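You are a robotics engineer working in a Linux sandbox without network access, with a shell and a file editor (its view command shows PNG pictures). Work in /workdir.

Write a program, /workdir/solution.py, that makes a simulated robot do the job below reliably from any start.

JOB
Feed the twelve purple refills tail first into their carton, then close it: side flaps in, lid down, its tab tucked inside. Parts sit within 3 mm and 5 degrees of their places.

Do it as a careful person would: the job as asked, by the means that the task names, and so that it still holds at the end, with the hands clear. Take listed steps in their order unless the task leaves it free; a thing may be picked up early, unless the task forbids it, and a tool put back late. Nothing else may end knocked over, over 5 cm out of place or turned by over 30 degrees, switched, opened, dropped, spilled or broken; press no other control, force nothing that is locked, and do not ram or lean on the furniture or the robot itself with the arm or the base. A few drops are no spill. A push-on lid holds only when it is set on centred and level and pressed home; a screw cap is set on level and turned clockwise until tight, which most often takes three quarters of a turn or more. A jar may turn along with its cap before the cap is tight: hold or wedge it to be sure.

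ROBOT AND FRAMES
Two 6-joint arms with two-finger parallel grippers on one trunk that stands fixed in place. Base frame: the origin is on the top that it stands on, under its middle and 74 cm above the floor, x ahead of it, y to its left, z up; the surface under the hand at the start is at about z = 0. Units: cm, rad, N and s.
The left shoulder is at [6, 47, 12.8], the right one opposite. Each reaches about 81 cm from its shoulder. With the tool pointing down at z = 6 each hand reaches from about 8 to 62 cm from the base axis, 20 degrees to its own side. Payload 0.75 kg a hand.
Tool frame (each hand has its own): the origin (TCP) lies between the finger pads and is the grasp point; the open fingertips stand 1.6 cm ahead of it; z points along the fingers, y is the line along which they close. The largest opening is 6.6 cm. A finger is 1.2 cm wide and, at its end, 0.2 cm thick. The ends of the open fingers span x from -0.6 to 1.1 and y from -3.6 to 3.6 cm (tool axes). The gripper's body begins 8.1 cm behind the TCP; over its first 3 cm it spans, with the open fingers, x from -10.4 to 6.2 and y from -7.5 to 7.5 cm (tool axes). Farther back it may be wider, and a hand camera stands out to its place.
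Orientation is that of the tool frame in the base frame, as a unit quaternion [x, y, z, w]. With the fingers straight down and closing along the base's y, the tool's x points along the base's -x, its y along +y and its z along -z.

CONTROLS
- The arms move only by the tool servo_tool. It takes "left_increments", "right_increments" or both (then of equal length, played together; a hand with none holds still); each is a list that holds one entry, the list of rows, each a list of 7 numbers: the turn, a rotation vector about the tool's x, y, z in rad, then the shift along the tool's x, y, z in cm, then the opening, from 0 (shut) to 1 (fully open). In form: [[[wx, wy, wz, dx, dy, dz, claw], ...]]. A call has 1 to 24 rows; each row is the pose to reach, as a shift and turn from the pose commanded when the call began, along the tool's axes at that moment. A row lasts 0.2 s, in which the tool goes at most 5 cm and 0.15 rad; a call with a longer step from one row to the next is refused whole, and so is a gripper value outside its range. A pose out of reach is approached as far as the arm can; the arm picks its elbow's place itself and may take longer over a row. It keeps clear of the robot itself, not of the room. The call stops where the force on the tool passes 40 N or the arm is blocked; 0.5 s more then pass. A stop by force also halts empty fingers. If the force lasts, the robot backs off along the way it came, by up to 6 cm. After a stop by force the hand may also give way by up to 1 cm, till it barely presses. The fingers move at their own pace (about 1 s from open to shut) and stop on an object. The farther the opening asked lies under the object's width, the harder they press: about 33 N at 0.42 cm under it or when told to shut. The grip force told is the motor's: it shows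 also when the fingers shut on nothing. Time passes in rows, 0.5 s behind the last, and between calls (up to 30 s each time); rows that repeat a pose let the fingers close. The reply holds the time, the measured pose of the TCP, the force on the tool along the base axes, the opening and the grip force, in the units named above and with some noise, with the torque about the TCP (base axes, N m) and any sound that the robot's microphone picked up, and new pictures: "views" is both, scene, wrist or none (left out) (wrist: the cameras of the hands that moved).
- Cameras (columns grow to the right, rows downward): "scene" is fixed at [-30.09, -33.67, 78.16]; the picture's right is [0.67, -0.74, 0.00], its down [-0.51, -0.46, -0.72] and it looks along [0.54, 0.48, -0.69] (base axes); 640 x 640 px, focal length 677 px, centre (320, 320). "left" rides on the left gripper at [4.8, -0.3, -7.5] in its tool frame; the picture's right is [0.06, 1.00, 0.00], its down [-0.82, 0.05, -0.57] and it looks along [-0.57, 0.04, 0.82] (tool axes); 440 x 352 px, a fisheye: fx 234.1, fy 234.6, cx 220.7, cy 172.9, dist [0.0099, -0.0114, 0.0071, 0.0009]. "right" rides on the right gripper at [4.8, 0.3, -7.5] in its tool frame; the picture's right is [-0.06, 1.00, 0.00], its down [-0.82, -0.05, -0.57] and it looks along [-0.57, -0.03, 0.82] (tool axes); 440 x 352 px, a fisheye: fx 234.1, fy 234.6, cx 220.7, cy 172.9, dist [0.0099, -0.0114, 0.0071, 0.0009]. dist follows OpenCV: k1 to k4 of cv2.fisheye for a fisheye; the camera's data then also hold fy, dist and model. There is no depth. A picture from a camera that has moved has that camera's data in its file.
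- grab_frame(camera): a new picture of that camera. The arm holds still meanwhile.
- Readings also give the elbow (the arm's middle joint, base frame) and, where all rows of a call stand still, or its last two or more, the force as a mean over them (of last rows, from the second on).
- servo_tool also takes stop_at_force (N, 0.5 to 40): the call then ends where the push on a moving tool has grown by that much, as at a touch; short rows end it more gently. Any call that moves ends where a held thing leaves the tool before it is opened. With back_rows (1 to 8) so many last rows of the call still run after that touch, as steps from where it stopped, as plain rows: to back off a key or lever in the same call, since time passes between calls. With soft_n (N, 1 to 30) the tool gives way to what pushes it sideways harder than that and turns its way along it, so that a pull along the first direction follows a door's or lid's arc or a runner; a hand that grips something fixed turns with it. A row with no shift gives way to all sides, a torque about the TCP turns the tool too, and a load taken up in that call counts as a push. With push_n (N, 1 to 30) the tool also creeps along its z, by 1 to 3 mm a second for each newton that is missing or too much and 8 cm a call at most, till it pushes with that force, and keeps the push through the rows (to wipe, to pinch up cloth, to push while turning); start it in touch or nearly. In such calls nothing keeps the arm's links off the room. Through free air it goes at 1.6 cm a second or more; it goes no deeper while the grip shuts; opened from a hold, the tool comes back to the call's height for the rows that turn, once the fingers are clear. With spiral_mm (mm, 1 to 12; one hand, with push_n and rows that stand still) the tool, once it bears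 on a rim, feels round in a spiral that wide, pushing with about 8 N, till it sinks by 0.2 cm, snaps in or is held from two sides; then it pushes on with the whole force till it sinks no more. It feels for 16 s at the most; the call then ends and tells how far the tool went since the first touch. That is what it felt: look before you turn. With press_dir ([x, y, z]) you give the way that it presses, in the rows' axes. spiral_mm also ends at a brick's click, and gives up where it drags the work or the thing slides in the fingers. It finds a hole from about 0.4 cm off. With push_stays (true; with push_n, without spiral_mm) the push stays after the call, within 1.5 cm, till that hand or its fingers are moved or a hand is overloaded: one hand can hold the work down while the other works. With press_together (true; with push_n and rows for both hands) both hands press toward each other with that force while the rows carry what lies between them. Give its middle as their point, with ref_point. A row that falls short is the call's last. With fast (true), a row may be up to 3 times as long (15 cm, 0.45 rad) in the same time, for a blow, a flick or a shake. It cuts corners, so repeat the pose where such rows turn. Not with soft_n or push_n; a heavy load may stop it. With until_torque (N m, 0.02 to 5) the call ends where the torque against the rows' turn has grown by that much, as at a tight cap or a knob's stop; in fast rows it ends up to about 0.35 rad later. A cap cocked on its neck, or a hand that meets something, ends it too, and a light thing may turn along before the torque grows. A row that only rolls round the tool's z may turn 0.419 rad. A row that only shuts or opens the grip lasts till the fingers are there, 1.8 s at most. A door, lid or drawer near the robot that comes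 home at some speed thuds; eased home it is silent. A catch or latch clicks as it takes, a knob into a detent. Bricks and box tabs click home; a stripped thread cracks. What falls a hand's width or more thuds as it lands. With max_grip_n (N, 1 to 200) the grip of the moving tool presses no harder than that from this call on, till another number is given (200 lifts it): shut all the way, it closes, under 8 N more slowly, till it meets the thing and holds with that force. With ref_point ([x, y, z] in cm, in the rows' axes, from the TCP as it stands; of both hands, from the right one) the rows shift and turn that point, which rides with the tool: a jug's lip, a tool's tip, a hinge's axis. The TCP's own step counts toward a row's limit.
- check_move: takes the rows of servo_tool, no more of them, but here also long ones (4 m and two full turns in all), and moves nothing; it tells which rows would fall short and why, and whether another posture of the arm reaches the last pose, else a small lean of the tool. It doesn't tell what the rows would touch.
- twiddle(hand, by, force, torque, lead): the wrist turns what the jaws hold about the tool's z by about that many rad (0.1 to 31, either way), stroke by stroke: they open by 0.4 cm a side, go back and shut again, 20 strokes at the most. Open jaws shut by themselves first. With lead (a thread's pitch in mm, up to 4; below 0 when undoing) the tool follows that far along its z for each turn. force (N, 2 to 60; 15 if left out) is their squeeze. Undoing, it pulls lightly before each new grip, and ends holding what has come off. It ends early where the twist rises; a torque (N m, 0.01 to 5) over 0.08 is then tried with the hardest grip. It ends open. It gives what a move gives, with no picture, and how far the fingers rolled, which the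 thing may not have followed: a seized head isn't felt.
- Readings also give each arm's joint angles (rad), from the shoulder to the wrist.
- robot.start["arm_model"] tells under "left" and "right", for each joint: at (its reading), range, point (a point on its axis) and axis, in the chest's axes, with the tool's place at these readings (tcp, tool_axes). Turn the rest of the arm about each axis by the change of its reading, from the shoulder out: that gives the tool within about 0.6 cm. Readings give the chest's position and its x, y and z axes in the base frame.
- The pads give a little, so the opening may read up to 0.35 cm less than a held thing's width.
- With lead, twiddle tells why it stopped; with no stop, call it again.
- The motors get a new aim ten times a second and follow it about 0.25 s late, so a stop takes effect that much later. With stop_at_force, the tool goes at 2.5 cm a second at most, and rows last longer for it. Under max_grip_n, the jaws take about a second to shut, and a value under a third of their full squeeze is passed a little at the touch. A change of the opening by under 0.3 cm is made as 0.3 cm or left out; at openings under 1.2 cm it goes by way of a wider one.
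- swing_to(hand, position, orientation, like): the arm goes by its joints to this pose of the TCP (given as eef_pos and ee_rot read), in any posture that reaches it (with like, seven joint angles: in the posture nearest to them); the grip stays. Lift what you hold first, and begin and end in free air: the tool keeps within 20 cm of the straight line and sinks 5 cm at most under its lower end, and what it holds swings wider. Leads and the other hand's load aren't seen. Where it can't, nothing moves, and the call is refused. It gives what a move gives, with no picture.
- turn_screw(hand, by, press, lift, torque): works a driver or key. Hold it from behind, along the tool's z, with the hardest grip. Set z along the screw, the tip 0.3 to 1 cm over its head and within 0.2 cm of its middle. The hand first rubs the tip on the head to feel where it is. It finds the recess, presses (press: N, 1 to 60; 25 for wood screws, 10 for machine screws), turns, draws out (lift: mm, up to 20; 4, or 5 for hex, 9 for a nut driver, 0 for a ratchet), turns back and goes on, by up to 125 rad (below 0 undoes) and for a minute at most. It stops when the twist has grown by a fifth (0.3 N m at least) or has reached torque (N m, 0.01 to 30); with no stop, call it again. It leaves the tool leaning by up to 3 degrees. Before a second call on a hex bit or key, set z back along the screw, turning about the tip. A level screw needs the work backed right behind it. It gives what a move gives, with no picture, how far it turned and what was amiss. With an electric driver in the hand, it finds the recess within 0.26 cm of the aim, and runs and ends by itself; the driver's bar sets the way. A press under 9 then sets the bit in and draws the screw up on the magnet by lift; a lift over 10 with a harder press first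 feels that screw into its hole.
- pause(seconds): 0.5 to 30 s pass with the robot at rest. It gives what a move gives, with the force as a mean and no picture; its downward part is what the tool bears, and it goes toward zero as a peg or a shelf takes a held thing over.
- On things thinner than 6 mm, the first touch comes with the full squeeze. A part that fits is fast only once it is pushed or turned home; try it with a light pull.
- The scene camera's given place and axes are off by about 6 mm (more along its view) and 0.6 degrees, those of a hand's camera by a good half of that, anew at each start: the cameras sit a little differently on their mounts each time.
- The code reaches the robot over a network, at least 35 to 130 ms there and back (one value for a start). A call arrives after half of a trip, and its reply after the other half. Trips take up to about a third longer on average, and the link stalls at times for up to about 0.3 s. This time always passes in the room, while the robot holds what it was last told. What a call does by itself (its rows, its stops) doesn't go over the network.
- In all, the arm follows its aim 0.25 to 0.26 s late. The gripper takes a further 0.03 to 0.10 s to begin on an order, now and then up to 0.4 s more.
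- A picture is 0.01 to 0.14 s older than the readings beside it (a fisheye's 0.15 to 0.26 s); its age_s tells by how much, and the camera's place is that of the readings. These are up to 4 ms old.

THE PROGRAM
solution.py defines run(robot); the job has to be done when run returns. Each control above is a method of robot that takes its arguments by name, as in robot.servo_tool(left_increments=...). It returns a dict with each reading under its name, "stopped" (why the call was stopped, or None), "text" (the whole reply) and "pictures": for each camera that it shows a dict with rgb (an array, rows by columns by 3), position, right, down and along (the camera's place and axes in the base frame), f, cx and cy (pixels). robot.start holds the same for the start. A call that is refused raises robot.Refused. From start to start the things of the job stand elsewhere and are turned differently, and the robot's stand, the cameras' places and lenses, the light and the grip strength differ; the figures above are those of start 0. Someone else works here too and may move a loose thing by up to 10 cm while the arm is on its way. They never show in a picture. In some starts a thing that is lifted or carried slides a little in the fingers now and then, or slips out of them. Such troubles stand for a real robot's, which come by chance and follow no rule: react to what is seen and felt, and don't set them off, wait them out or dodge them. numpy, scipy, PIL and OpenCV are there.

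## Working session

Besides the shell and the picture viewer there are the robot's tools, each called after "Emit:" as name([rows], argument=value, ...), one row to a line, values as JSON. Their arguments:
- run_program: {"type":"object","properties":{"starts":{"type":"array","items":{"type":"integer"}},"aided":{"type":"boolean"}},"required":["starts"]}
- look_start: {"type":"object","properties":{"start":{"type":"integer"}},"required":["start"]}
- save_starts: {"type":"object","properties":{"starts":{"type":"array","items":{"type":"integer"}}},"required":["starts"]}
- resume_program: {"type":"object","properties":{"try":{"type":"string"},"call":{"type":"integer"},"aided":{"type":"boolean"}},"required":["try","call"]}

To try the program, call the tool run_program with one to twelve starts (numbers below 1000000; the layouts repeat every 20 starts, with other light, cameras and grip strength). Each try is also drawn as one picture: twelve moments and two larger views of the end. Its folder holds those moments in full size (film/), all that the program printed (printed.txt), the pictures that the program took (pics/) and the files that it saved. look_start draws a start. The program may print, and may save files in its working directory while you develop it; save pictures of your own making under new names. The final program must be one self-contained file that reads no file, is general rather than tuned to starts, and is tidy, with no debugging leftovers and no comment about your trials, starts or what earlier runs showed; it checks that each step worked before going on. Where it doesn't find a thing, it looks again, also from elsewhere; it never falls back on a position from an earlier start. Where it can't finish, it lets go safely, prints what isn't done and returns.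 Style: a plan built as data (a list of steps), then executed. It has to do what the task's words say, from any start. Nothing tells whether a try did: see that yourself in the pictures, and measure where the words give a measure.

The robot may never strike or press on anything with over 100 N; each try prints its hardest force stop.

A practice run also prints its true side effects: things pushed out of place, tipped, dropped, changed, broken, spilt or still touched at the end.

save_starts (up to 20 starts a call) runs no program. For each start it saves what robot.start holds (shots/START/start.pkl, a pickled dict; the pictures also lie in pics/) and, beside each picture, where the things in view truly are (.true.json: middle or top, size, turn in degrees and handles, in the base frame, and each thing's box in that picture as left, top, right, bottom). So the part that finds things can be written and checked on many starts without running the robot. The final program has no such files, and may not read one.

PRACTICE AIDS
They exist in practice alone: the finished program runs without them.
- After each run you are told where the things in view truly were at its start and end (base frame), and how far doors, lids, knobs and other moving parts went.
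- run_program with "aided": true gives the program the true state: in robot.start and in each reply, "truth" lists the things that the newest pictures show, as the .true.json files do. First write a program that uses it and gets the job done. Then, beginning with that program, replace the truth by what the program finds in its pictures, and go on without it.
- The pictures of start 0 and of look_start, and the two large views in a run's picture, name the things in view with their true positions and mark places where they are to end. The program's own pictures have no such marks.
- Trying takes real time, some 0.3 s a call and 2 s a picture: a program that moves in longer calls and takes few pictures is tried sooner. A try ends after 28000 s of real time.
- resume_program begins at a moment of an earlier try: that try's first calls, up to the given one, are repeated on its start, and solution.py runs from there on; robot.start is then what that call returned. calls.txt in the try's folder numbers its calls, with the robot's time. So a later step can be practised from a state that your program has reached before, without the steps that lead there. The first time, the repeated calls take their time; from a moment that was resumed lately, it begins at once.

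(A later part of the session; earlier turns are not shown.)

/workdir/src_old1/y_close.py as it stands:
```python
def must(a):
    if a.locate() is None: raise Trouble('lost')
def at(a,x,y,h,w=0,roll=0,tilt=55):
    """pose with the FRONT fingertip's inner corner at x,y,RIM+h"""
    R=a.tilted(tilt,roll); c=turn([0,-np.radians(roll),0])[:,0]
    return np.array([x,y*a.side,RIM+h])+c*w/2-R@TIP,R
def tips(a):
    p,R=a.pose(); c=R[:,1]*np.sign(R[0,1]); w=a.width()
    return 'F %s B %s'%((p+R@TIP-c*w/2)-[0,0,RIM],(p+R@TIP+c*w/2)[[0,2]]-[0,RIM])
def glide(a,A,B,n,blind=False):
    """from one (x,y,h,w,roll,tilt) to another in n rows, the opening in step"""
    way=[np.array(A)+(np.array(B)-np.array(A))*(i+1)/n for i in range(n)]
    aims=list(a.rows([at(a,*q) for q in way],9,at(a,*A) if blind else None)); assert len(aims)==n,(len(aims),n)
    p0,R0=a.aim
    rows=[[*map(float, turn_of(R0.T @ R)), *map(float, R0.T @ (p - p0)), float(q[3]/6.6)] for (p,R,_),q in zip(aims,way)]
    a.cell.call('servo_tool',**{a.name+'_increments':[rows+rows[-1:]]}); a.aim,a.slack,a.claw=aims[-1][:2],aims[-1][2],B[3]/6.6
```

```bash
cd /workdir; cat src/z_dbg.py src/y_close.py src/e28.py
```

```text
# ---- development hooks
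import pickle
np.set_printoptions(precision=2,suppress=True,linewidth=170)
class D: n=0; truth=None; O=None; log=[]; cell=None; seen={}; loud=True; keep=True
_call=Cell.call
def call(self,control,**a):
    r=_call(self,control,**a); D.n+=1; D.cell=self
    if D.O is None and self.robot.start.get('truth'):
        D.O=np.array([18.8,0.5,0])
        for t in self.robot.start['truth']:
            if t['name'].endswith('lid'): D.O=np.array([18.8,t['pivot'][1],0])
    if r.get('truth') and control=='grab_frame': D.truth=r['truth']
    if r.get('stopped') and not (D.n>380 and 'held thing' in r['stopped']): print(f'[{D.n}] STOP',r['stopped'][:70])
    if 'out of reach' in r.get('text',''): print(f'[{D.n}] REACH',[l for l in r['text'].split('\n') if 'out of reach' in l][0][-90:])
    extra=[l for l in r.get('text','').split('\n') if not l.startswith(('clock','left_','right_','chest','left joints','right joints'))]
    if extra and control!='grab_frame': print(D.n,extra,file=open('extra.txt','a'))
    if control!='grab_frame':
        for w in ('hear','sound','click','thud','microphone'):
            if w in r['text']: print(f'[{D.n}] SOUND',[l for l in r['text'].split('\n') if w in l]); break
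    return r
Cell.call=call
def keep(arm,cam,tag):
    pickle.dump(dict(rgb=cam.rgb,p=cam.p,R=cam.R,f=cam.f,c=cam.c,k=cam.k,arm=arm.name,pose=arm.pose(),mount=(arm.mount.p,arm.mount.R),truth=D.truth,O=D.O,slots=list(arm.cell.slots),
        poses={h:a.pose() for h,a in arm.cell.arms.items()},state={k:v for k,v in arm.cell.state.items() if k not in('pictures','arm_model','text','truth')}),open(f'{D.n:04d}_{arm.name[0]}_{tag}.pkl','wb'))
_locate=Arm.locate
def locate(self,*a,**k):
    import sys; tag=sys._getframe(1).f_code.co_name
    p0,R0=self.pose(); cam=_locate(self,*a,**k); p,R=self.pose()
    msg=(f'[{D.n}] {self.name[0]} {tag}','LOST' if cam is None else '',p,'jump',p-p0,np.degrees(turn_of(R@R0.T)).round(1),'m',round(getattr(self,'match',0),2))
    print(*msg,file=open('locate.txt','a'))
    if D.loud or (cam is None and tag!='script'): print(*msg)
    if cam is not None and D.keep: keep(self,cam,tag)
    return cam
Arm.locate=locate
def tr(what='pr',tag=''):
    if D.truth is None: return
    parts={};ref=[]
    for t in D.truth:
        c=np.array(t['centre'])-D.O
        if 'now' in t: parts[t['name'][18:]]=t['now']; parts.update({'hinge':(np.array(t['pivot'])-D.O).round(1).tolist()} if t['name'].endswith('lid') else {})
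        elif 'leaflet' in t['name'] or 'board' in t['name']: pass
        elif 'carton' in t['name']: parts['carton']=(c.round(1).tolist(),t['yaw'],t['tilt'])
        elif not any(np.linalg.norm(c-[x,y,10.3])<.25 for x,y in SLOTS): ref.append((round(c[0],1),round(c[1],1),round(c[2],1),t['tilt']))
    print(f'[{D.n}]   {tag}',dict(sorted(parts.items())) if 'p' in what else '',' '.join('(%g %g %g|%g)'%r for r in sorted(ref,key=lambda r:(r[1]>0,-r[0]))) if 'r' in what else '')
def state_of(cell):
    import zlib,base64
    d=dict(cell={k:v for k,v in cell.__dict__.items() if k not in('robot','state','arms')},O=D.O,n=D.n,arms={h:dict({k:v for k,v in a.__dict__.items() if k not in('cell','robot','mount','offsets')},
        mount={k:v for k,v in a.mount.__dict__.items() if k!='rgb'},offsets=(a.offsets.seen,a.offsets.firmness,a.offsets.pull)) for h,a in cell.arms.items()})
    print('STATE',D.n,repr(base64.b85encode(zlib.compress(pickle.dumps(d)))),file=open(f'state_{D.n}.txt','w'))
def restore(robot,S):
    import zlib,base64
    S=pickle.loads(zlib.decompress(base64.b85decode(S)))
    robot.start.setdefault('arm_model',{h:S['arms'][h]['model'] for h in S['arms']})
    if 'left_eef_pos' not in robot.start: robot.start.update(robot.pause(seconds=.5))
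    cell=Cell(robot); cell.__dict__.update(S['cell']); D.n=S['n']; D.O=S['O']
    for h,a in cell.arms.items():
        s=dict(S['arms'][h]); m=Camera.__new__(Camera); m.__dict__.update(s.pop('mount')); m.rgb=np.zeros((352,440,3),np.uint8); a.mount=m
        o=a.offsets; o.seen,o.firmness,o.pull=s.pop('offsets'); a.__dict__.update(s)
        firm=block_diag(*o.firmness); inv=np.linalg.inv(np.eye(len(firm))+firm@o.kernel(o.seen,o.seen)); o.weights,o.gain=inv@np.concatenate(o.pull),inv@firm
    return cell
def begin(robot):
    cell=Cell(robot); cell.origin,cell.axes=find_board(robot.start['pictures']['scene'],SLOTS)
    for h,a in cell.arms.items(): a.mount=camera_mount(robot.start['pictures'][h],*a.reading())
    for h,a in cell.arms.items():
        p,R=a.pose(); a.move(([8,a.side*max(22,abs(p[1])),33],R))
    for h,a in cell.arms.items():
        a.swing([0,20*a.side,30],a.tilted(40)); a.locate(); a.settle([0,20*a.side,30],a.tilted(40),.3); a.locate()
    return cell
def must(a):
    if a.locate() is None: raise Trouble('lost')
def at(a,x,y,h,w=0,roll=0,tilt=68):
    """pose with the FRONT fingertip's inner corner at x,y,RIM+h"""
    R=a.tilted(tilt)@turn([0,0,np.radians(roll)*a.side]) if roll>0 else a.tilted(tilt,roll)
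    c=R[:,1]*np.sign(R[0,1])
    return np.array([x,y*a.side,RIM+h])+c*w/2-R@TIP,R
def tips(a):
    p,R=a.pose(); c=R[:,1]*np.sign(R[0,1]); w=a.width()
    return 'F%s B%s'%((p+R@TIP-c*w/2)-[0,0,RIM],(p+R@TIP+c*w/2)[[0,2]]-[0,RIM]) if w>.3 else 'T%s'%((p+R@TIP)-[0,0,RIM])
def glide(a,A,B,n,blind=False,**o):
    """from one (x,y,h,w,roll) to another in n rows, the opening in step"""
    way=[np.array(A)+(np.array(B)-np.array(A))*(i+1)/n for i in range(n)]
    aims=list(a.rows([at(a,*q) for q in way],9,at(a,*A) if blind else None)); assert len(aims)==n,(len(aims),n)
    p0,R0=a.aim
    rows=[[*map(float, turn_of(R0.T @ R)), *map(float, R0.T @ (p - p0)), float(q[3]/6.6)] for (p,R,_),q in zip(aims,way)]
    a.cell.call('servo_tool',**{a.name+'_increments':[rows+rows[-1:]]},**o); a.aim,a.slack,a.claw=aims[-1][:2],aims[-1][2],B[3]/6.6
def script(cell,steps,log=None):
    """modes: m move, s settle, g glide, b blind glide; l locate; o keep a picture"""
    for hand,mode,*q in steps:
        a=cell.arms['left' if hand=='L' else 'right']; o=q.pop() if q and isinstance(q[-1],dict) else {}
        if q: q=(list(q)+[0,0,68][len(q)-3:])
        if 'm' in mode: a.move(at(a,*q),claw=q[3]/6.6,**o)
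        if 'g' in mode or 'b' in mode: glide(a,a.q,q,o.pop('n',6),'b' in mode,**o)
        if 'w' in mode: a.grip(q[3]/6.6,**o)
        if 'l' in mode: a.locate()
        if 's' in mode: a.settle(*at(a,*q),.12,3)
        if q: a.q=q
        if 'o' in mode: keep(a,a.camera(),'obs')
        if 'S' in mode: state_of(cell)
        if 'p' in mode or 'o' in mode:
            if 'p' in mode: cell.picture('scene')
            d={t['name'][18:]:t for t in D.truth if 'now' in t}
            print(D.n,hand,tuple(q[:4]),tips(a),'w%.2f'%a.width(),' '.join('%s %g'%(k[:3],v['now']) for k,v in sorted(d.items())),(np.array(d['lid']['pivot'])-D.O).round(1)[:2] if 'lid' in d else '',file=log,flush=True)
def run(robot):
    D.loud=False; D.keep=False
    cell=begin(robot); L,Rr=cell.arms.values()
    for a in (L,Rr): a.move(([0,25*a.side,29],a.tilted(40)))
    for a in (L,Rr):
        R=a.tilted(40); a.move(([0,10*a.side,29],R),([-1,-a.side,27],R)); must(a); a.move(([-1,-a.side,38.5],R)); must(a)
        a.move(([0,25*a.side,29],R))
    try:
        fill(cell); cell.picture('scene'); inside(); state_of(cell); close(cell)
    except Trouble as e: print('TROUBLE',e); cell.picture('scene'); inside()
def inside(**k):
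    T=[(*(t['centre']-D.O),t['tilt']) for t in D.truth if 'refill' in t['name'] and 'carton' not in t['name'] and abs(t['centre'][1]-D.O[1])<4 and 'board' not in t['name']]
    print(f'[{D.n}]',' '.join('(%.1f %.1f|%g)'%(t[0],t[1],t[3]) for t in sorted(T,key=lambda t:(t[1]>0,-t[0]))),**k)
def fill(cell):
    L,Rr=cell.arms.values(); log=open('log.txt','w')
    for i in range(12):
        a=L if i%4 in (0,3) else Rr; sg=a.side; R=a.tilted(40); k=i//2
        sx,sy=next(s for s in cell.slots if s[1]*sg>0)
        g=np.array([sx,sy+.6*sg,19.0])
        a.move(([sx,sy,26],R),(g+[0,0,3.3],R),claw=.4); must(a); a.settle(g+[0,0,3.3],R,.3,1)
        a.move((g,R),speed=1.2); a.settle(g,R,.15,2); must(a)
        a.grip(0,5); p,Rt=a.pose()
        if a.width()<.03: raise Trouble('missed')
        foot=Rt.T@(np.array([sx,sy,SLOT_FOOT])-p); foot[1]=0; up=Rt.T@[0,0,1.]; up[1]=0; up=unit(up)
        cell.slots.remove((sx,sy))
        def held(f,lean=0):
            Q=axes([np.sin(np.radians(lean)),0,np.cos(np.radians(lean))],[0,1,0])@axes(up,R.T@[0,1,0]).T
            return np.array(f,float)-Q@foot,Q
        def ends():
            p,Rt=a.pose(); return p+Rt@foot,p+Rt@(foot+18*up)
        def say(tag):
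            pc=cell.picture('scene'); f,h=ends(); c=(f+h)/2; T=min((t for t in D.truth if 'refill' in t['name']),key=lambda t:np.linalg.norm(np.array(t['centre'])-D.O-c)); t=np.array(T['centre'])-D.O
            print(i,tag,f,h[:2],'t-p',(t-c).round(2),a.width(),'yaw %.1f'%np.degrees(np.arcsin(a.pose()[1][1,1]*np.sign(a.pose()[1][0,1]))),T['tilt'],file=log)
            if tag in('lift','over'): pickle.dump(dict(pic=pc,f=f,h=h,T=T,O=D.O),open(f'held_{i:02d}_{tag}.pkl','wb'))
            if not np.linalg.norm(t-c)<.5: print(i,tag,'OFF',(t-c).round(1),'w',a.width())
            if a.width()<.03: raise Trouble('dropped')
        def bring(goal,tol,n,speed,lean=0):
            for _ in range(n):
                f,h=ends()
                if (abs(f-goal)<tol).all() and (abs(h-f-[.314*lean,0,18])<[.2,.2,1]).all(): break
                a.move(held(goal,lean),speed=speed)
        a.move((p+[0,0,6],Rt),speed=1.2); say('lift')
        xf=1.35-.64*k-.22*(i%2); xe=min(-.2,-1.65+.17*(11-i)); y=-1.22*sg; ye=-.6*sg
        a.move(held([sx,sy,21.8]))
        a.move(held([-3.8,6.5*sg,21.6]),held([-3.8,ye,21.6]))
        a.move(held([xe,ye,21.3]),speed=1)
        if i<4: must(a)
        bring([xe,ye,20.9],[.15,.2,.6],6,1); say('over')
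        a.move(held([xe,ye,18.3]),speed=.5)
        if ends()[0][2]>19.0: a.move(held(ends()[0]-[0,0,.8]),speed=.5)
        if ends()[0][2]>19.1: say('jam'); raise Trouble('jam')
        xl=max(xf-.4,-2.1); lean=1.8
        if not a.move(held([xe,-.9*sg,17]),held([min(xe,xe+.5*(xl-xe)) if xl<xe else xe+.3*(xl-xe),-1.05*sg,14],.5),held([xl,-1.1*sg,8],1.3),held([xl,-1.1*sg,5.2],lean),speed=.8): raise Trouble('stop')
        must(a)
        bring([max(xf-.25,-2.1),-1.1*sg,4.6 if i<4 else 4.1],[.25,.2,.3],3,.4,lean)
        a.creep(foot,[xf,y]); say('down')
        a.grip(.12,4); p,Rt=a.pose(); a.move((p+[0,0,2.5],Rt),speed=1); a.move(([.5,0,26],R),claw=.8); D.keep=True; must(a); D.keep=False; inside(file=log,flush=True)
        a.move(([0,25*sg,29],R) if i%2==0 or i==11 else ([0,12*sg,27],R))
def close(cell):
    L,Rr=cell.arms.values(); log=open('close.txt','w'); T=40
    for a in (L,Rr):
        a.move(([0,14*a.side,27],a.tilted(68)),claw=1); must(a)
    slow=dict(speed=.5)
    script(cell,[
      ('R','ml',-3,6,2,6.6,10),('R','mls',-.9,5,1.3,0,10),('R','m',-.9,2.3,1.3,0,10,slow),('R','mls',-.9,1.4,.55,0,10,slow),('R','lp'),
      ('L','ml',-.6,6,2,6.6,16),('L','mls',-.6,5,1.3,6.6,16),('L','m',-.6,2.3,1.3,6.6,16,slow),('L','mls',-.6,1.4,.55,6.6,16,slow),('L','lp'),
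      ('L','g',-.6,1.4,.55,4,20),('L','g',-.7,1.4,.55,3,24),('L','gp',-.9,1.4,.55,2.1,24),
      ('R','m',-.9,2.8,.9,0,10,slow),('R','m',-.9,5,1.5,0,10,dict(speed=1)),('R','m',1.9,4,3.4,0,10),('R','msp',1.7,1.2,3.3,0,10),('R','bp',.1,1.2,2.3,0,10),
      ('L','m',-.9,3,.8,2.8,24,slow),('L','mp',-1.2,5.5,1.2,2.8,24,dict(speed=1)),
      ('R','b',-.7,1.2,1.4,0,10),('R','bp',-1.1,1.2,.1,0,10),('R','mspS',-1.1,1.2,.95,0,10,dict(speed=.3)),
      ('L','ml',-3.65,4,4,6.6,-15,T),('L','mls',-3.65,0,3.4,6.6,-15,T),('L','mlso',-3.6,0,.85,6.6,-15,T,dict(speed=.8)),
      ('L','bo',-2.5,0,.75,4.45,-15,T,dict(max_grip_n=5)),
      ('R','bp',-1,1.2,1.4,0,10),('L','o'),('R','bp',-.9,1.2,1.85,0,10),('L','o'),
      ('L','bo',-2.15,0,.65,4.45,-12,T),
      ('R','bp',-1,1.2,1.2,0,10),('R','bp',-1.1,1.2,.3,0,10),('L','o'),
      ('L','bo',-2.5,0,1.5,5.4,-12,T),('L','b',-3,3,4,6.6,-12,T),
      ('R','bp',-1.3,1.2,-.3,0,10),('R','bp',-1.3,1.2,3,0,10)],log)
    Rr.move(([0,-14,27],Rr.tilted(68))); L.move(([0,0,26],L.tilted(40))); L.locate(); keep(L,L.camera(),'top'); L.move(([0,5,26],L.tilted(40)));  L.locate(); keep(L,L.camera(),'top')
    L.move(([0,20,29],L.tilted(40))); cell.picture('scene'); tr('p','end')
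```

```bash
cd /workdir; cat src/b_board.py; cat ob2.py; for s in 2 9 12 15; do echo == $s; cat runs/039_start$s/close.txt; done
```

```text
# ---------------------------------------------------------------- the work board

RIM, HALF_X, HALF_Y = 20.1, 2.27, 2.63     # the carton's mouth
FLOOR = 1.5                                # the carton's floor
FLAP, LID, TAB = 1.85, 4.1, 1.3            # lengths from the creases
LENGTH, WIDTH, SLOT_FOOT = 18.0, 2.7, 1.3  # a refill, and where its tail stands in a rack
SLOTS = [(x, side * y) for y in (22.5, 18.0, 13.5) for x in (-4.0, 4.0) for side in (1, -1)]

# The mat, the carton's holder and the four racks, as pairs of opposite corners.
BLOCKS = np.array([((-8.37, -26.86, 0.829), (8.37, 26.86, 0.83)),
                   ((-3.83, -4.22, 0.83), (3.83, 4.22, 6.97))]
                  + [((x - 1.62, y - 7.21, 0.83), (x + 1.62, y + 7.21, 6.02))
                     for x in (-4, 4) for y in (-18, 18)])
CARTON = [((-2.5, -2.85, 6), (2.5, 2.85, 20.2)), ((-2.1, -3.7, 20), (2.3, 3.7, 22)),
          ((2, -2.8, 20), (3.4, 2.8, 22.5)), ((3, -2.8, 21.5), (5.3, 2.8, 25))]
EDGE_NOISE = 1.5                           # px, allowing for errors that neighbours share
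EDGE_BIAS = 0.48                           # px by which wood bleeds into the mat


def block_edges(step):
    """Points along all edges of the blocks, their directions and their blocks' numbers."""
    rows = []
    for i, (low, high) in enumerate(BLOCKS):
        for a in range(3):
            u, v = (a + 1) % 3, (a + 2) % 3
            n = max(1, int((high[a] - low[a]) / step))
            for pu in (low[u], high[u]):
                for pv in (low[v], high[v]):
                    part = np.zeros((n, 7))
                    part[:, a] = low[a] + (high[a] - low[a]) * (np.arange(n) + 0.5) / n
                    part[:, u], part[:, v], part[:, 3 + a], part[:, 6] = pu, pv, 1, i
                    rows.append(part)
    rows = np.concatenate(rows)
    return rows[:, :3], rows[:, 3:6], rows[:, 6].astype(int)


EDGES = block_edges(0.6)


def first_hit(origin, rays, boxes):
    """The number of the box that each ray meets first (-1: none), and the distance."""
    d = np.where(abs(rays) < 1e-9, 1e-9, rays)[:, None, :]
    a, b = (boxes[None, :, 0] - origin) / d, (boxes[None, :, 1] - origin) / d
    near, far = np.minimum(a, b).max(-1), np.maximum(a, b).min(-1)
    t = np.where((near < far) & (near > 0), near, 1e3)
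    return np.where(t.min(1) < 1e3, t.argmin(1), -1), t.min(1)


def solids(slots):
    """The blocks and all that stands on them and may hide them."""
    refills = [((x - 0.3, y - 1.45, 6), (x + 0.3, y + 1.45, 19.4)) for x, y in slots]
    return np.concatenate([BLOCKS, np.array(CARTON + refills, float)])


def outline(camera, slots, free):
    """Edge points at which wood borders on the mat in this view, with normals toward the wood."""
    points, tangents, block = EDGES
    low, high = BLOCKS[block, 0], BLOCKS[block, 1]
    facing = ((points <= low + 1e-6) & (camera.p < low)) | ((points >= high - 1e-6) & (camera.p > high))
    uv, n, scale = camera.normals(points, tangents)
    keep = np.where(block == 0, points[:, 2] >= high[:, 2] - 1e-6, facing.sum(1) == 1)
    keep &= ((points - camera.p) @ camera.R[:, 2] > 1) & (scale > 0.6)
    keep &= ((uv > 4) & (uv < np.array(free.shape[::-1]) - 5)).all(1) & (sample(free, uv) > 0.5)
    points, uv, n, block, facing = points[keep], uv[keep], n[keep], block[keep], facing[keep]
    ahead, behind = (first_hit(camera.p, camera.rays(uv + s * n), solids(slots))[0] for s in (2.5, -2.5))
    keep = (ahead == 0) != (behind == 0)
    keep &= np.where(ahead == 0, behind, ahead) == np.where(block == 0, -1, block)
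    n = n * np.where(ahead == 0, -1, 1)[:, None]
    inward = camera.rays(uv + 2 * n)
    beside = camera.p + inward * first_hit(camera.p, inward, BLOCKS)[1][:, None]
    keep &= (block == 0) | ((abs(beside - points) * facing).sum(1) < 0.01)
    return points[keep], uv[keep], n[keep]


def contrast(image, free, uv, normals, gap):
    """Mean rise of the image across many candidate outlines at once."""
    def pick(source, q):
        return source[np.clip(q[..., 1] + 0.5, 0, source.shape[0] - 1).astype(int),
                      np.clip(q[..., 0] + 0.5, 0, source.shape[1] - 1).astype(int)]
    rise = pick(image, uv + gap * normals) - pick(image, uv - gap * normals)
    limit = 0.5 * np.ptp(np.percentile(image, [10, 90]))
    return (np.clip(rise, -limit, limit) * pick(free, uv)).mean(-1)


def aim(camera, slots, free, span):
    """Turns the camera, by up to span degrees about each axis, onto the board's outline."""
    points, uv, n = (a[::2] for a in outline(camera, slots, np.ones_like(free)))
    if len(points) < 20:
        return camera
    steps = np.radians(np.arange(-span, span + 0.01, 1.0))
    grid = np.array([(a, b, c) for a in steps for b in steps for c in steps[::2]])
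    flow = np.stack([(camera.nudged(np.r_[0, 0, 0, camera.R @ e * 0.02]).project(points) - uv) / 0.02
                     for e in np.eye(3)], -1)
    score = contrast(blurred(warmth(camera.rgb), 1.5), free, uv + np.einsum("nij,gj->gni", flow, grid), n, 3)
    return camera.nudged(np.r_[0, 0, 0, camera.R @ grid[score.argmax()]])


def fit_board(camera, slots, free, prior, stiffness):
    """The camera laid onto the outline, the share of it that matches, and how firmly it holds."""
    image = warmth(camera.rgb)
    for reach in (8, 5, 3, 2, 2, 2):
        points, uv, n = outline(camera, slots, free)
        if len(points) < 40:
            return camera, 0.0, None
        offset, rise = steepest_rise(image, uv, n, reach)
        good = rise > max(2.0, 0.25 * np.percentile(rise, 75))
        strain = np.r_[camera.p - prior.p, turn_of(camera.R @ prior.R.T)]
        slopes = camera.slopes(points[good], n[good])
        step, rest = robust_step(slopes, offset[good] - EDGE_BIAS, max(0.5, reach / 4), stiffness, strain)
        camera = camera.nudged(step)
    slopes = slopes[abs(rest) < 0.7]
    return camera, len(slopes) / len(points), slopes.T @ slopes


def find_board(picture, slots):
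    """The board's origin and axes in the base frame from a scene picture, or None."""
    camera = Camera(picture)
    free = np.ones(camera.rgb.shape[:2], np.float32)
    image = blurred(warmth(camera.rgb), 2.5)
    middle = np.array([24.0, 0, 0])
    shifts = np.array([(x, y, 0) for x in np.arange(-16, 16.1) for y in np.arange(-20, 20.1)])
    best = []
    for yaw in np.radians(np.arange(-30, 31, 3)):
        R = turn([0, 0, yaw])
        view = camera.at(R.T @ (camera.p - middle), R.T @ camera.R)
        points, _, n = (a[::2] for a in outline(view, slots, free))
        if len(points) > 20:
            score = contrast(image, free, view.project(points + (shifts @ R)[:, None]), n, 4)
            best.append((score.max(), middle + shifts[score.argmax()], R))
    for _, origin, R in sorted(best, key=lambda b: -b[0])[:3]:
        view = camera.at(R.T @ (camera.p - origin), R.T @ camera.R)
        view, match, _ = fit_board(view, slots, free, view, np.diag([0.1] * 3 + [30.0] * 3))
        if match > 0.45:
            R = camera.R @ view.R.T
            origin = camera.p - R @ view.p
            ray = unit(origin - camera.p)
            return origin - ray * origin[2] / ray[2], turn([0, 0, turn_of(R)[2]])
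    return None

exec(open('/workdir/lib.py').read())
run=sys.argv[1]; ims=[]
for f in sorted(glob.glob(f'runs/{run}/*_obs.pkl'))[int(sys.argv[2]) if len(sys.argv)>2 else 0:][:12]:
    d=load(f); c=d['cam']; o=np.array([-.3,0,20.8]); z=unit(o-c.p); u=unit(np.array([1,0,0])-z*z[0]); v=np.cross(z,u); v=v if v[2]<0 else -v
    im=ortho(c,o,u,v,(-4.7,4.7),(-3.5,3.5),.025,.7)
    ims.append(label(im,f.split('/')[-1][:6]))
grid(ims,4)
== 2
406 R () T[-0.9  -1.41  0.57] w0.00 lef 112 lid 121.2 rig 13.9 tuc 12 [ 2.1 -0.1]
415 L () F[-0.66  1.44  0.54] B[5.67 2.24] w6.59 lef 11.5 lid 121 rig 16.9 tuc 12 [ 2.1 -0.1]
419 L (-0.9, 1.4, 0.55, 2.1) F[-0.81  1.46  0.55] B[1.19 1.4 ] w2.20 lef 10.8 lid 57.7 rig 18.2 tuc 12 [1.7 0. ]
427 R (1.7, 1.2, 3.3, 0) T[ 2.   -1.25  3.3 ] w0.00 lef 10.3 lid 55.3 rig 16.7 tuc 12 [1.6 0. ]
429 R (0.1, 1.2, 2.3, 0) T[ 0.22 -1.14  2.33] w0.00 lef 10.5 lid 43.2 rig 10.8 tuc 12 [1.6 0. ]
432 L (-1.2, 5.5, 1.2, 2.8) F[-1.06  5.4   1.3 ] B[1.51 2.36] w2.81 lef 10.6 lid 42.7 rig 10.6 tuc 12 [1.6 0. ]
435 R (-1.1, 1.2, 0.1, 0) T[-0.88 -1.18  0.36] w0.00 lef 1.4 lid -0 rig 1.4 tuc 12 [2.1 0. ]
440 R (-1.1, 1.2, 0.95, 0) T[-1.12 -1.14  1.15] w0.00 lef 3.3 lid 12.2 rig 3.3 tuc 12 [2.1 0. ]
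452 L (-3.6, 0, 0.85, 6.6) F[-3.63 -0.09  0.91] B[ 2.72 -0.84] w6.59 lef 3.2 lid 11.8 rig 3.2 tuc 12 [2.1 0. ]
454 L (-2.5, 0, 0.75, 4.45) F[-3.25 -0.11  0.78] B[ 2.42 -0.76] w5.87 lef 3.4 lid 12.8 rig 3.4 tuc 17.8 [2.1 0. ]
456 R (-1, 1.2, 1.4, 0) T[-1.04 -1.27  1.29] w0.00 lef 4.1 lid 17.1 rig 4.1 tuc 91.8 [1.6 0. ]
457 L () F[-2.54 -0.1   0.77] B[ 1.87 -0.44] w4.57 lef 4.1 lid 17.1 rig 4.1 tuc 91.7 [1.6 0. ]
459 R (-0.9, 1.2, 1.85, 0) T[-1.06 -1.28  1.28] w0.00 lef 4.2 lid 17.1 rig 4.2 tuc 91.7 [1.6 0. ]
460 L () F[-2.55 -0.11  0.77] B[ 1.86 -0.44] w4.57 lef 4.2 lid 17.1 rig 4.2 tuc 92 [1.6 0. ]
462 L (-2.15, 0, 0.65, 4.45) F[-2.24 -0.06  0.67] B[ 2.13 -0.24] w4.46 lef 4.1 lid 16.8 rig 4.1 tuc 95.3 [1.8 0.1]
464 R (-1, 1.2, 1.2, 0) T[-0.97 -1.2   0.82] w0.00 lef 2.7 lid 8.8 rig 2.7 tuc 88.5 [1.8 0.1]
466 R (-1.1, 1.2, 0.3, 0) T[-0.9  -1.19  0.73] w0.00 lef 2.6 lid 7.8 rig 2.6 tuc 88.1 [1.7 0.1]
467 L () F[-2.38 -0.06  0.69] B[ 2.02 -0.22] w4.50 lef 2.6 lid 7.8 rig 2.6 tuc 88.1 [1.7 0.1]
469 L (-2.5, 0, 1.5, 5.4) F[-2.89  0.08  1.2 ] B[2.25 0.09] w5.26 lef 1.3 lid -0 rig 1.3 tuc 83 [2. 0.]
472 R (-1.3, 1.2, -0.3, 0) T[-1.19 -1.13  0.32] w0.00 lef 1.3 lid -0 rig 1.3 tuc 82.9 [1.9 0.1]
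474 R (-1.3, 1.2, 3, 0) T[-1.47 -1.31  1.93] w0.00 lef 1.4 lid 0 rig 1.4 tuc 83 [2.1 0.1]
== 9
432 R () T[-0.71 -1.45  0.4 ] w0.00 lef 112.1 lid 121.1 rig 7.5 tuc 12 [2. 0.]
444 L () F[-0.57  1.49  0.44] B[5.78 2.15] w6.61 lef 10.3 lid 120.8 rig 12.2 tuc 12 [2. 0.]
448 L (-0.9, 1.4, 0.55, 2.1) F[-0.88  1.55  0.57] B[1.07 1.4 ] w2.14 lef 15.2 lid 53.7 rig 13.5 tuc 12.3 [1.9 0.1]
456 R (1.7, 1.2, 3.3, 0) T[ 1.39 -1.21  3.24] w0.00 lef 13.6 lid 49.7 rig 13.6 tuc 12.3 [1.8 0.1]
458 R (0.1, 1.2, 2.3, 0) T[ 0.2  -1.32  2.33] w0.00 lef 10.1 lid 41.4 rig 10.1 tuc 12.3 [1.8 0.1]
461 L (-1.2, 5.5, 1.2, 2.8) F[-1.21  5.59  1.23] B[1.39 2.31] w2.84 lef 10 lid 40.9 rig 10 tuc 12.3 [1.8 0. ]
464 R (-1.1, 1.2, 0.1, 0) T[-1.1  -1.3   0.38] w0.00 lef 1.4 lid -0 rig 1.4 tuc 12.3 [2. 0.]
469 R (-1.1, 1.2, 0.95, 0) T[-0.93 -1.17  0.83] w0.00 lef 2.7 lid 8.7 rig 2.7 tuc 12.3 [2. 0.]
482 L (-3.6, 0, 0.85, 6.6) F[-3.48 -0.14  0.95] B[ 2.91 -0.72] w6.61 lef 2.9 lid 9.8 rig 2.9 tuc 12.3 [2. 0.]
484 L (-2.5, 0, 0.75, 4.45) F[-2.45 -0.23  0.98] B[ 1.92 -0.17] w4.52 lef 2.8 lid 8.6 rig 2.8 tuc 12.7 [1.6 0. ]
486 R (-1, 1.2, 1.4, 0) T[-1.13 -1.06  1.31] w0.00 lef 2.9 lid 9.3 rig 2.9 tuc 12.7 [1.6 0. ]
487 L () F[-2.44 -0.24  1.02] B[ 1.93 -0.12] w4.52 lef 2.9 lid 9.3 rig 2.9 tuc 12.7 [1.6 0. ]
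489 R (-0.9, 1.2, 1.85, 0) T[-1.16 -0.99  1.84] w0.00 lef 3 lid 9.9 rig 3 tuc 12.7 [1.6 0. ]
490 L () F[-2.44 -0.22  1.04] B[ 1.93 -0.1 ] w4.52 lef 3 lid 9.9 rig 3 tuc 12.7 [1.6 0. ]
492 L (-2.15, 0, 0.65, 4.45) F[-2.01 -0.18  0.71] B[ 2.41 -0.21] w4.52 lef 2.2 lid 5.3 rig 2.2 tuc 12.7 [2.1 0. ]
494 R (-1, 1.2, 1.2, 0) T[-0.91 -1.02  1.42] w0.00 lef 2.4 lid 6.2 rig 2.4 tuc 12.7 [2.1 0. ]
496 R (-1.1, 1.2, 0.3, 0) T[-0.93 -1.06  0.5 ] w0.00 lef 1.7 lid 1.8 rig 1.7 tuc 12.7 [2.1 0. ]
497 L () F[-2.04 -0.21  0.81] B[ 2.39 -0.09] w4.52 lef 1.7 lid 1.8 rig 1.7 tuc 12.7 [2.1 0. ]
499 L (-2.5, 0, 1.5, 5.4) F[-2.71 -0.08  1.32] B[2.59 0.18] w5.42 lef 1.5 lid 0.8 rig 1.5 tuc 12.7 [2.1 0. ]
502 R (-1.3, 1.2, -0.3, 0) T[-1.11 -0.98  0.34] w0.00 lef 1.4 lid -0 rig 1.4 tuc 12.7 [2.1 0. ]
504 R (-1.3, 1.2, 3, 0) T[-1.28 -1.05  2.92] w0.00 lef 8 lid 34.4 rig 8 tuc 12.7 [2.1 0. ]
== 12
455 R () T[-1.07 -1.29  0.69] w0.00 lef 112.1 lid 120.7 rig 17.9 tuc 12 [ 2.  -0.1]
468 L () F[-0.73  1.37  0.5 ] B[5.61 2.17] w6.59 lef 10.4 lid 120.4 rig 10.2 tuc 12 [ 2.  -0.1]
472 L (-0.9, 1.4, 0.55, 2.1) F[-0.75  1.41  0.48] B[1.17 1.28] w2.11 lef 7.3 lid 45.6 rig 2.7 tuc 12.1 [1.9 0. ]
480 R (1.7, 1.2, 3.3, 0) T[ 1.68 -1.13  3.18] w0.00 lef 7.9 lid 42.9 rig 10.7 tuc 12.2 [1.9 0. ]
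482 R (0.1, 1.2, 2.3, 0) T[ 0.23 -1.05  2.3 ] w0.00 lef 7.7 lid 39.4 rig 9.5 tuc 12.2 [1.9 0. ]
485 L (-1.2, 5.5, 1.2, 2.8) F[-1.19  5.53  1.37] B[1.36 2.44] w2.79 lef 9.1 lid 38.3 rig 9.1 tuc 12.2 [1.9 0. ]
488 R (-1.1, 1.2, 0.1, 0) T[-1.17 -1.1   0.3 ] w0.00 lef 1.4 lid -0 rig 1.4 tuc 12.2 [ 2.  -0.1]
493 R (-1.1, 1.2, 0.95, 0) T[-0.96 -1.17  0.95] w0.00 lef 3.1 lid 11 rig 3.1 tuc 12.2 [ 2.  -0.1]
504 L (-3.6, 0, 0.85, 6.6) F[-3.54 -0.04  0.9 ] B[ 2.82 -0.79] w6.59 lef 3.4 lid 12.6 tuc 12.2 [ 2.  -0.1]
506 L (-2.5, 0, 0.75, 4.45) F[-2.23  0.    0.51] B[ 1.93 -0.6 ] w4.31 lef 1.6 lid 1.5 tuc 30.4 [1.6 0. ]
508 R (-1, 1.2, 1.4, 0) T[-0.91 -1.11  1.44] w0.00 lef 1.6 lid 1.6 tuc 30.5 [1.6 0. ]
509 L () F[-2.21  0.    0.52] B[ 1.95 -0.59] w4.31 lef 1.6 lid 1.6 tuc 30.5 [1.6 0. ]
511 R (-0.9, 1.2, 1.85, 0) T[-0.84 -1.2   1.78] w0.00 lef 1.6 lid 1.7 tuc 30.5 [1.6 0. ]
512 L () F[-2.2   0.    0.52] B[ 1.96 -0.59] w4.31 lef 1.6 lid 1.7 tuc 30.5 [1.6 0. ]
514 L (-2.15, 0, 0.65, 4.45) F[-1.85  0.01  0.39] B[ 2.36 -0.52] w4.31 lef 1.4 lid -0 tuc 29.7 [ 2.  -0.1]
516 R (-1, 1.2, 1.2, 0) T[-0.7  -1.04  1.51] w0.00 lef 1.5 lid 1 tuc 29.7 [2. 0.]
518 R (-1.1, 1.2, 0.3, 0) T[-0.69 -1.1   0.6 ] w0.00 lef 1.7 lid 2 tuc 29.7 [2. 0.]
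519 L () F[-1.88  0.    0.51] B[ 2.34 -0.4 ] w4.31 lef 1.7 lid 2 tuc 29.7 [2. 0.]
521 L (-2.5, 0, 1.5, 5.4) F[-2.43  0.11  1.16] B[2.96 0.03] w5.51 lef 1.9 lid 3.1 tuc 29.7 [2.1 0. ]
524 R (-1.3, 1.2, -0.3, 0) T[-1.17 -0.89  0.31] w0.00 lef 1.4 lid -0 tuc 29.7 [ 2.1 -0.1]
526 R (-1.3, 1.2, 3, 0) T[-1.23 -1.18  2.93] w0.00 lef 9.2 lid 38.3 rig 9.2 tuc 29.7 [2.1 0. ]
== 15
412 R () T[-0.88 -1.43  0.59] w0.00 lef 112.1 lid 121 rig 14.9 tuc 12 [ 2.  -0.1]
421 L () F[-0.54  1.4   0.6 ] B[5.8  2.29] w6.59 lef 12.9 lid 120.8 rig 18.4 tuc 12 [ 2.  -0.1]
425 L (-0.9, 1.4, 0.55, 2.1) F[-0.86  1.45  0.73] B[0.97 1.5 ] w2.00 lef 15.3 lid 58.3 rig 18.9 tuc 12.3 [1.6 0. ]
433 R (1.7, 1.2, 3.3, 0) T[ 1.74 -1.13  3.33] w0.00 lef 13.1 lid 51.5 rig 14.5 tuc 12.3 [1.6 0. ]
435 R (0.1, 1.2, 2.3, 0) T[ 0.25 -1.16  2.48] w0.00 lef 12.3 lid 46.9 rig 12.3 tuc 12.3 [1.6 0. ]
438 L (-1.2, 5.5, 1.2, 2.8) F[-1.13  5.52  1.2 ] B[1.41 2.24] w2.78 lef 12.1 lid 46.5 rig 12.1 tuc 12.3 [ 1.6 -0.1]
441 R (-1.1, 1.2, 0.1, 0) T[-1.   -1.18  0.41] w0.00 lef 1.5 lid 0.4 rig 1.5 tuc 12.3 [ 2.1 -0.1]
446 R (-1.1, 1.2, 0.95, 0) T[-1.35 -1.19  0.96] w0.00 lef 2.8 lid 8.9 rig 2.8 tuc 12.4 [ 2.1 -0.1]
458 L (-3.6, 0, 0.85, 6.6) F[-3.5  -0.04  0.78] B[ 2.87 -0.9 ] w6.59 lef 2.6 lid 8.1 rig 2.6 tuc 12.4 [ 2.1 -0.1]
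460 L (-2.5, 0, 0.75, 4.45) F[-2.43 -0.12  0.65] B[ 1.9  -0.48] w4.48 lef 1.9 lid 3.3 rig 1.9 tuc 15.7 [ 1.6 -0.1]
462 R (-1, 1.2, 1.4, 0) T[-1.49 -1.25  1.  ] w0.00 lef 2 lid 3.8 rig 2 tuc 15.7 [ 1.6 -0.1]
463 L () F[-2.43 -0.14  0.68] B[ 1.9  -0.45] w4.48 lef 2 lid 3.8 rig 2 tuc 15.7 [ 1.6 -0.1]
465 R (-0.9, 1.2, 1.85, 0) T[-1.56 -1.25  1.53] w0.00 lef 2 lid 4.1 rig 2 tuc 15.7 [ 1.6 -0.1]
466 L () F[-2.42 -0.16  0.71] B[ 1.91 -0.42] w4.48 lef 2 lid 4.1 rig 2 tuc 15.7 [ 1.6 -0.1]
468 L (-2.15, 0, 0.65, 4.45) F[-2.   -0.27  0.63] B[ 2.38 -0.32] w4.48 lef 1.9 lid 3.3 rig 1.9 tuc 15.7 [ 2.1 -0.1]
470 R (-1, 1.2, 1.2, 0) T[-1.42 -1.16  1.26] w0.00 lef 2.1 lid 4.3 rig 2.1 tuc 15.7 [ 2.1 -0.1]
472 R (-1.1, 1.2, 0.3, 0) T[-1.42 -1.15  0.84] w0.00 lef 2 lid 3.9 rig 2 tuc 15.7 [ 2.1 -0.1]
473 L () F[-2.02 -0.21  0.69] B[ 2.36 -0.23] w4.48 lef 2 lid 3.9 rig 2 tuc 15.7 [ 2.1 -0.1]
475 L (-2.5, 0, 1.5, 5.4) F[-2.39 -0.19  1.37] B[2.78 0.28] w5.29 lef 1.4 lid -0 rig 1.4 tuc 15.7 [ 2.1 -0.1]
478 R (-1.3, 1.2, -0.3, 0) T[-1.48 -1.12  0.39] w0.00 lef 1.4 lid -0 rig 1.4 tuc 15.7 [ 2.1 -0.1]
480 R (-1.3, 1.2, 3, 0) T[-1.67 -1.3   2.57] w0.00 lef 7.1 lid 30.9 rig 7.1 tuc 15.7 [ 2.1 -0.1]
```

```bash
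cd /workdir; python3 ob2.py 039_start2; cp v/a.png v/b.png; python3 ob2.py 039_start9; for s in 4 6; do echo == $s; tail -n 17 runs/039_start$s/close.txt; done; cat runs/039_start2/extra.txt | cut -c1-200 | tail -8
```

```text
== 4
436 R (0.1, 1.2, 2.3, 0) T[ 0.74 -1.29  2.77] w0.00 lef 20.7 lid 59.6 rig 20.8 tuc 12.1 [ 1.4 -0.2]
439 L (-1.2, 5.5, 1.2, 2.8) F[-1.39  5.33  1.33] B[1.2  2.38] w2.83 lef 11 lid 43.9 rig 11 tuc 12.1 [ 1.6 -0.1]
442 R (-1.1, 1.2, 0.1, 0) T[-0.91 -1.21  0.35] w0.00 lef 1.4 lid -0 rig 1.4 tuc 12.1 [ 2.1 -0.1]
446 R (-1.1, 1.2, 0.95, 0) T[-1.   -1.15  0.98] w0.00 lef 2.9 lid 10.1 rig 2.9 tuc 12.1 [ 2.1 -0.1]
459 L (-3.6, 0, 0.85, 6.6) F[-3.51 -0.06  0.76] B[ 2.88 -0.89] w6.60 lef 3.5 lid 13.6 rig 3.5 tuc 12.2 [ 2.1 -0.1]
461 L (-2.5, 0, 0.75, 4.45) F[-3.27 -0.12  0.73] B[ 2.41 -0.74] w5.87 lef 3.8 lid 15.4 rig 3.8 tuc 20.7 [ 2.1 -0.1]
463 R (-1, 1.2, 1.4, 0) T[-0.81 -1.29  1.75] w0.00 lef 5.9 lid 25.9 rig 5.9 tuc 99.8 [1.5 0.1]
464 L () F[-2.49 -0.11  0.68] B[ 1.9  -0.46] w4.53 lef 5.9 lid 25.9 rig 5.9 tuc 99.8 [1.5 0.1]
466 R (-0.9, 1.2, 1.85, 0) T[-0.82 -1.3   1.73] w0.00 lef 5.7 lid 25 rig 5.7 tuc 100 [1.6 0.1]
467 L () F[-2.37 -0.06  0.6 ] B[ 1.89 -0.48] w4.39 lef 5.7 lid 25 rig 5.7 tuc 100 [1.6 0.1]
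469 L (-2.15, 0, 0.65, 4.45) F[-1.87  0.02  0.47] B[ 2.4  -0.37] w4.35 lef 4.6 lid 19.4 rig 4.6 tuc 100 [2.1 0.2]
471 R (-1, 1.2, 1.2, 0) T[-0.63 -1.27  1.61] w0.00 lef 4.5 lid 18.9 rig 4.5 tuc 100 [2.2 0.3]
473 R (-1.1, 1.2, 0.3, 0) T[-0.64 -1.22  1.54] w0.00 lef 4.4 lid 18.6 rig 4.4 tuc 100 [2.2 0.3]
474 L () F[-1.85  0.11  0.2 ] B[ 2.4 -0.6] w4.32 lef 4.4 lid 18.6 rig 4.4 tuc 100 [2.2 0.3]
476 L (-2.5, 0, 1.5, 5.4) F[-2.8   0.29  1.12] B[2.52 0.03] w5.43 lef 1.4 lid -0 rig 1.4 tuc 91.4 [1.9 0. ]
479 R (-1.3, 1.2, -0.3, 0) T[-0.83 -1.16  0.29] w0.00 lef 1.3 lid -0 rig 1.3 tuc 90.8 [1.8 0.1]
481 R (-1.3, 1.2, 3, 0) T[-1.42 -1.28  1.97] w0.00 lef 1.4 lid 0 rig 1.4 tuc 90.7 [2.  0.1]
== 6
448 R (0.1, 1.2, 2.3, 0) T[ 0.38 -1.17  2.27] w0.00 lef 5 lid 40.6 rig 9.9 tuc 12.7 [1.9 0.1]
451 L (-1.2, 5.5, 1.2, 2.8) F[-1.16  5.49  1.22] B[1.42 2.28] w2.83 lef 9.6 lid 39.9 rig 9.6 tuc 12.7 [2.  0.1]
454 R (-1.1, 1.2, 0.1, 0) T[-0.83 -1.17  0.35] w0.00 lef 1.5 lid 0.4 rig 1.5 tuc 12.7 [2.  0.1]
459 R (-1.1, 1.2, 0.95, 0) T[-1.08 -1.11  1.24] w0.00 lef 3.7 lid 14.4 rig 3.7 tuc 12.7 [2.  0.1]
470 L (-3.6, 0, 0.85, 6.6) F[-3.64 -0.02  0.73] B[ 2.73 -1.01] w6.60 lef 3.7 lid 14.6 rig 3.7 tuc 12.7 [2.  0.1]
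472 L (-2.5, 0, 0.75, 4.45) F[-2.5   0.08  0.72] B[ 1.93 -0.49] w4.59 lef 4 lid 16.4 rig 4 tuc 94.7 [1.6 0.1]
474 R (-1, 1.2, 1.4, 0) T[-1.07 -1.15  1.52] w0.00 lef 4.1 lid 16.2 rig 4.1 tuc 95 [1.6 0.1]
475 L () F[-2.49  0.06  0.8 ] B[ 1.94 -0.42] w4.59 lef 4 lid 16.2 rig 4.1 tuc 94.8 [1.6 0.1]
477 R (-0.9, 1.2, 1.85, 0) T[-1.05 -1.08  1.81] w0.00 lef 4 lid 16.1 rig 4 tuc 95 [1.6 0.1]
478 L () F[-2.45  0.04  0.85] B[ 1.97 -0.35] w4.58 lef 4 lid 16.1 rig 4 tuc 95 [1.6 0.1]
480 L (-2.15, 0, 0.65, 4.45) F[-2.14  0.02  0.66] B[ 2.29 -0.31] w4.54 lef 3.2 lid 11.5 rig 3.2 tuc 94.3 [2. 0.]
482 R (-1, 1.2, 1.2, 0) T[-0.92 -1.07  1.69] w0.00 lef 3.2 lid 11.4 rig 3.2 tuc 94.4 [2. 0.]
484 R (-1.1, 1.2, 0.3, 0) T[-0.88 -1.07  1.36] w0.00 lef 3.1 lid 10.9 rig 3.1 tuc 94.1 [2.  0.1]
485 L () F[-2.13  0.04  0.68] B[ 2.31 -0.27] w4.54 lef 3.1 lid 10.9 rig 3.1 tuc 94.2 [2.  0.1]
487 L (-2.5, 0, 1.5, 5.4) F[-2.66  0.11  1.28] B[2.65 0.11] w5.44 lef 2.6 lid 7.7 rig 2.6 tuc 88 [2.  0.1]
490 R (-1.3, 1.2, -0.3, 0) T[-0.88 -1.17  0.32] w0.00 lef 1.4 lid -0 rig 1.4 tuc 83 [2.  0.1]
492 R (-1.3, 1.2, 3, 0) T[-0.8  -1.17  2.86] w0.00 lef 1.4 lid 0 rig 1.4 tuc 83 [2.  0.1]
455 ['stopped in row 6 (left hand): the held thing left the tool; the commanded pose is now the measured one']
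```

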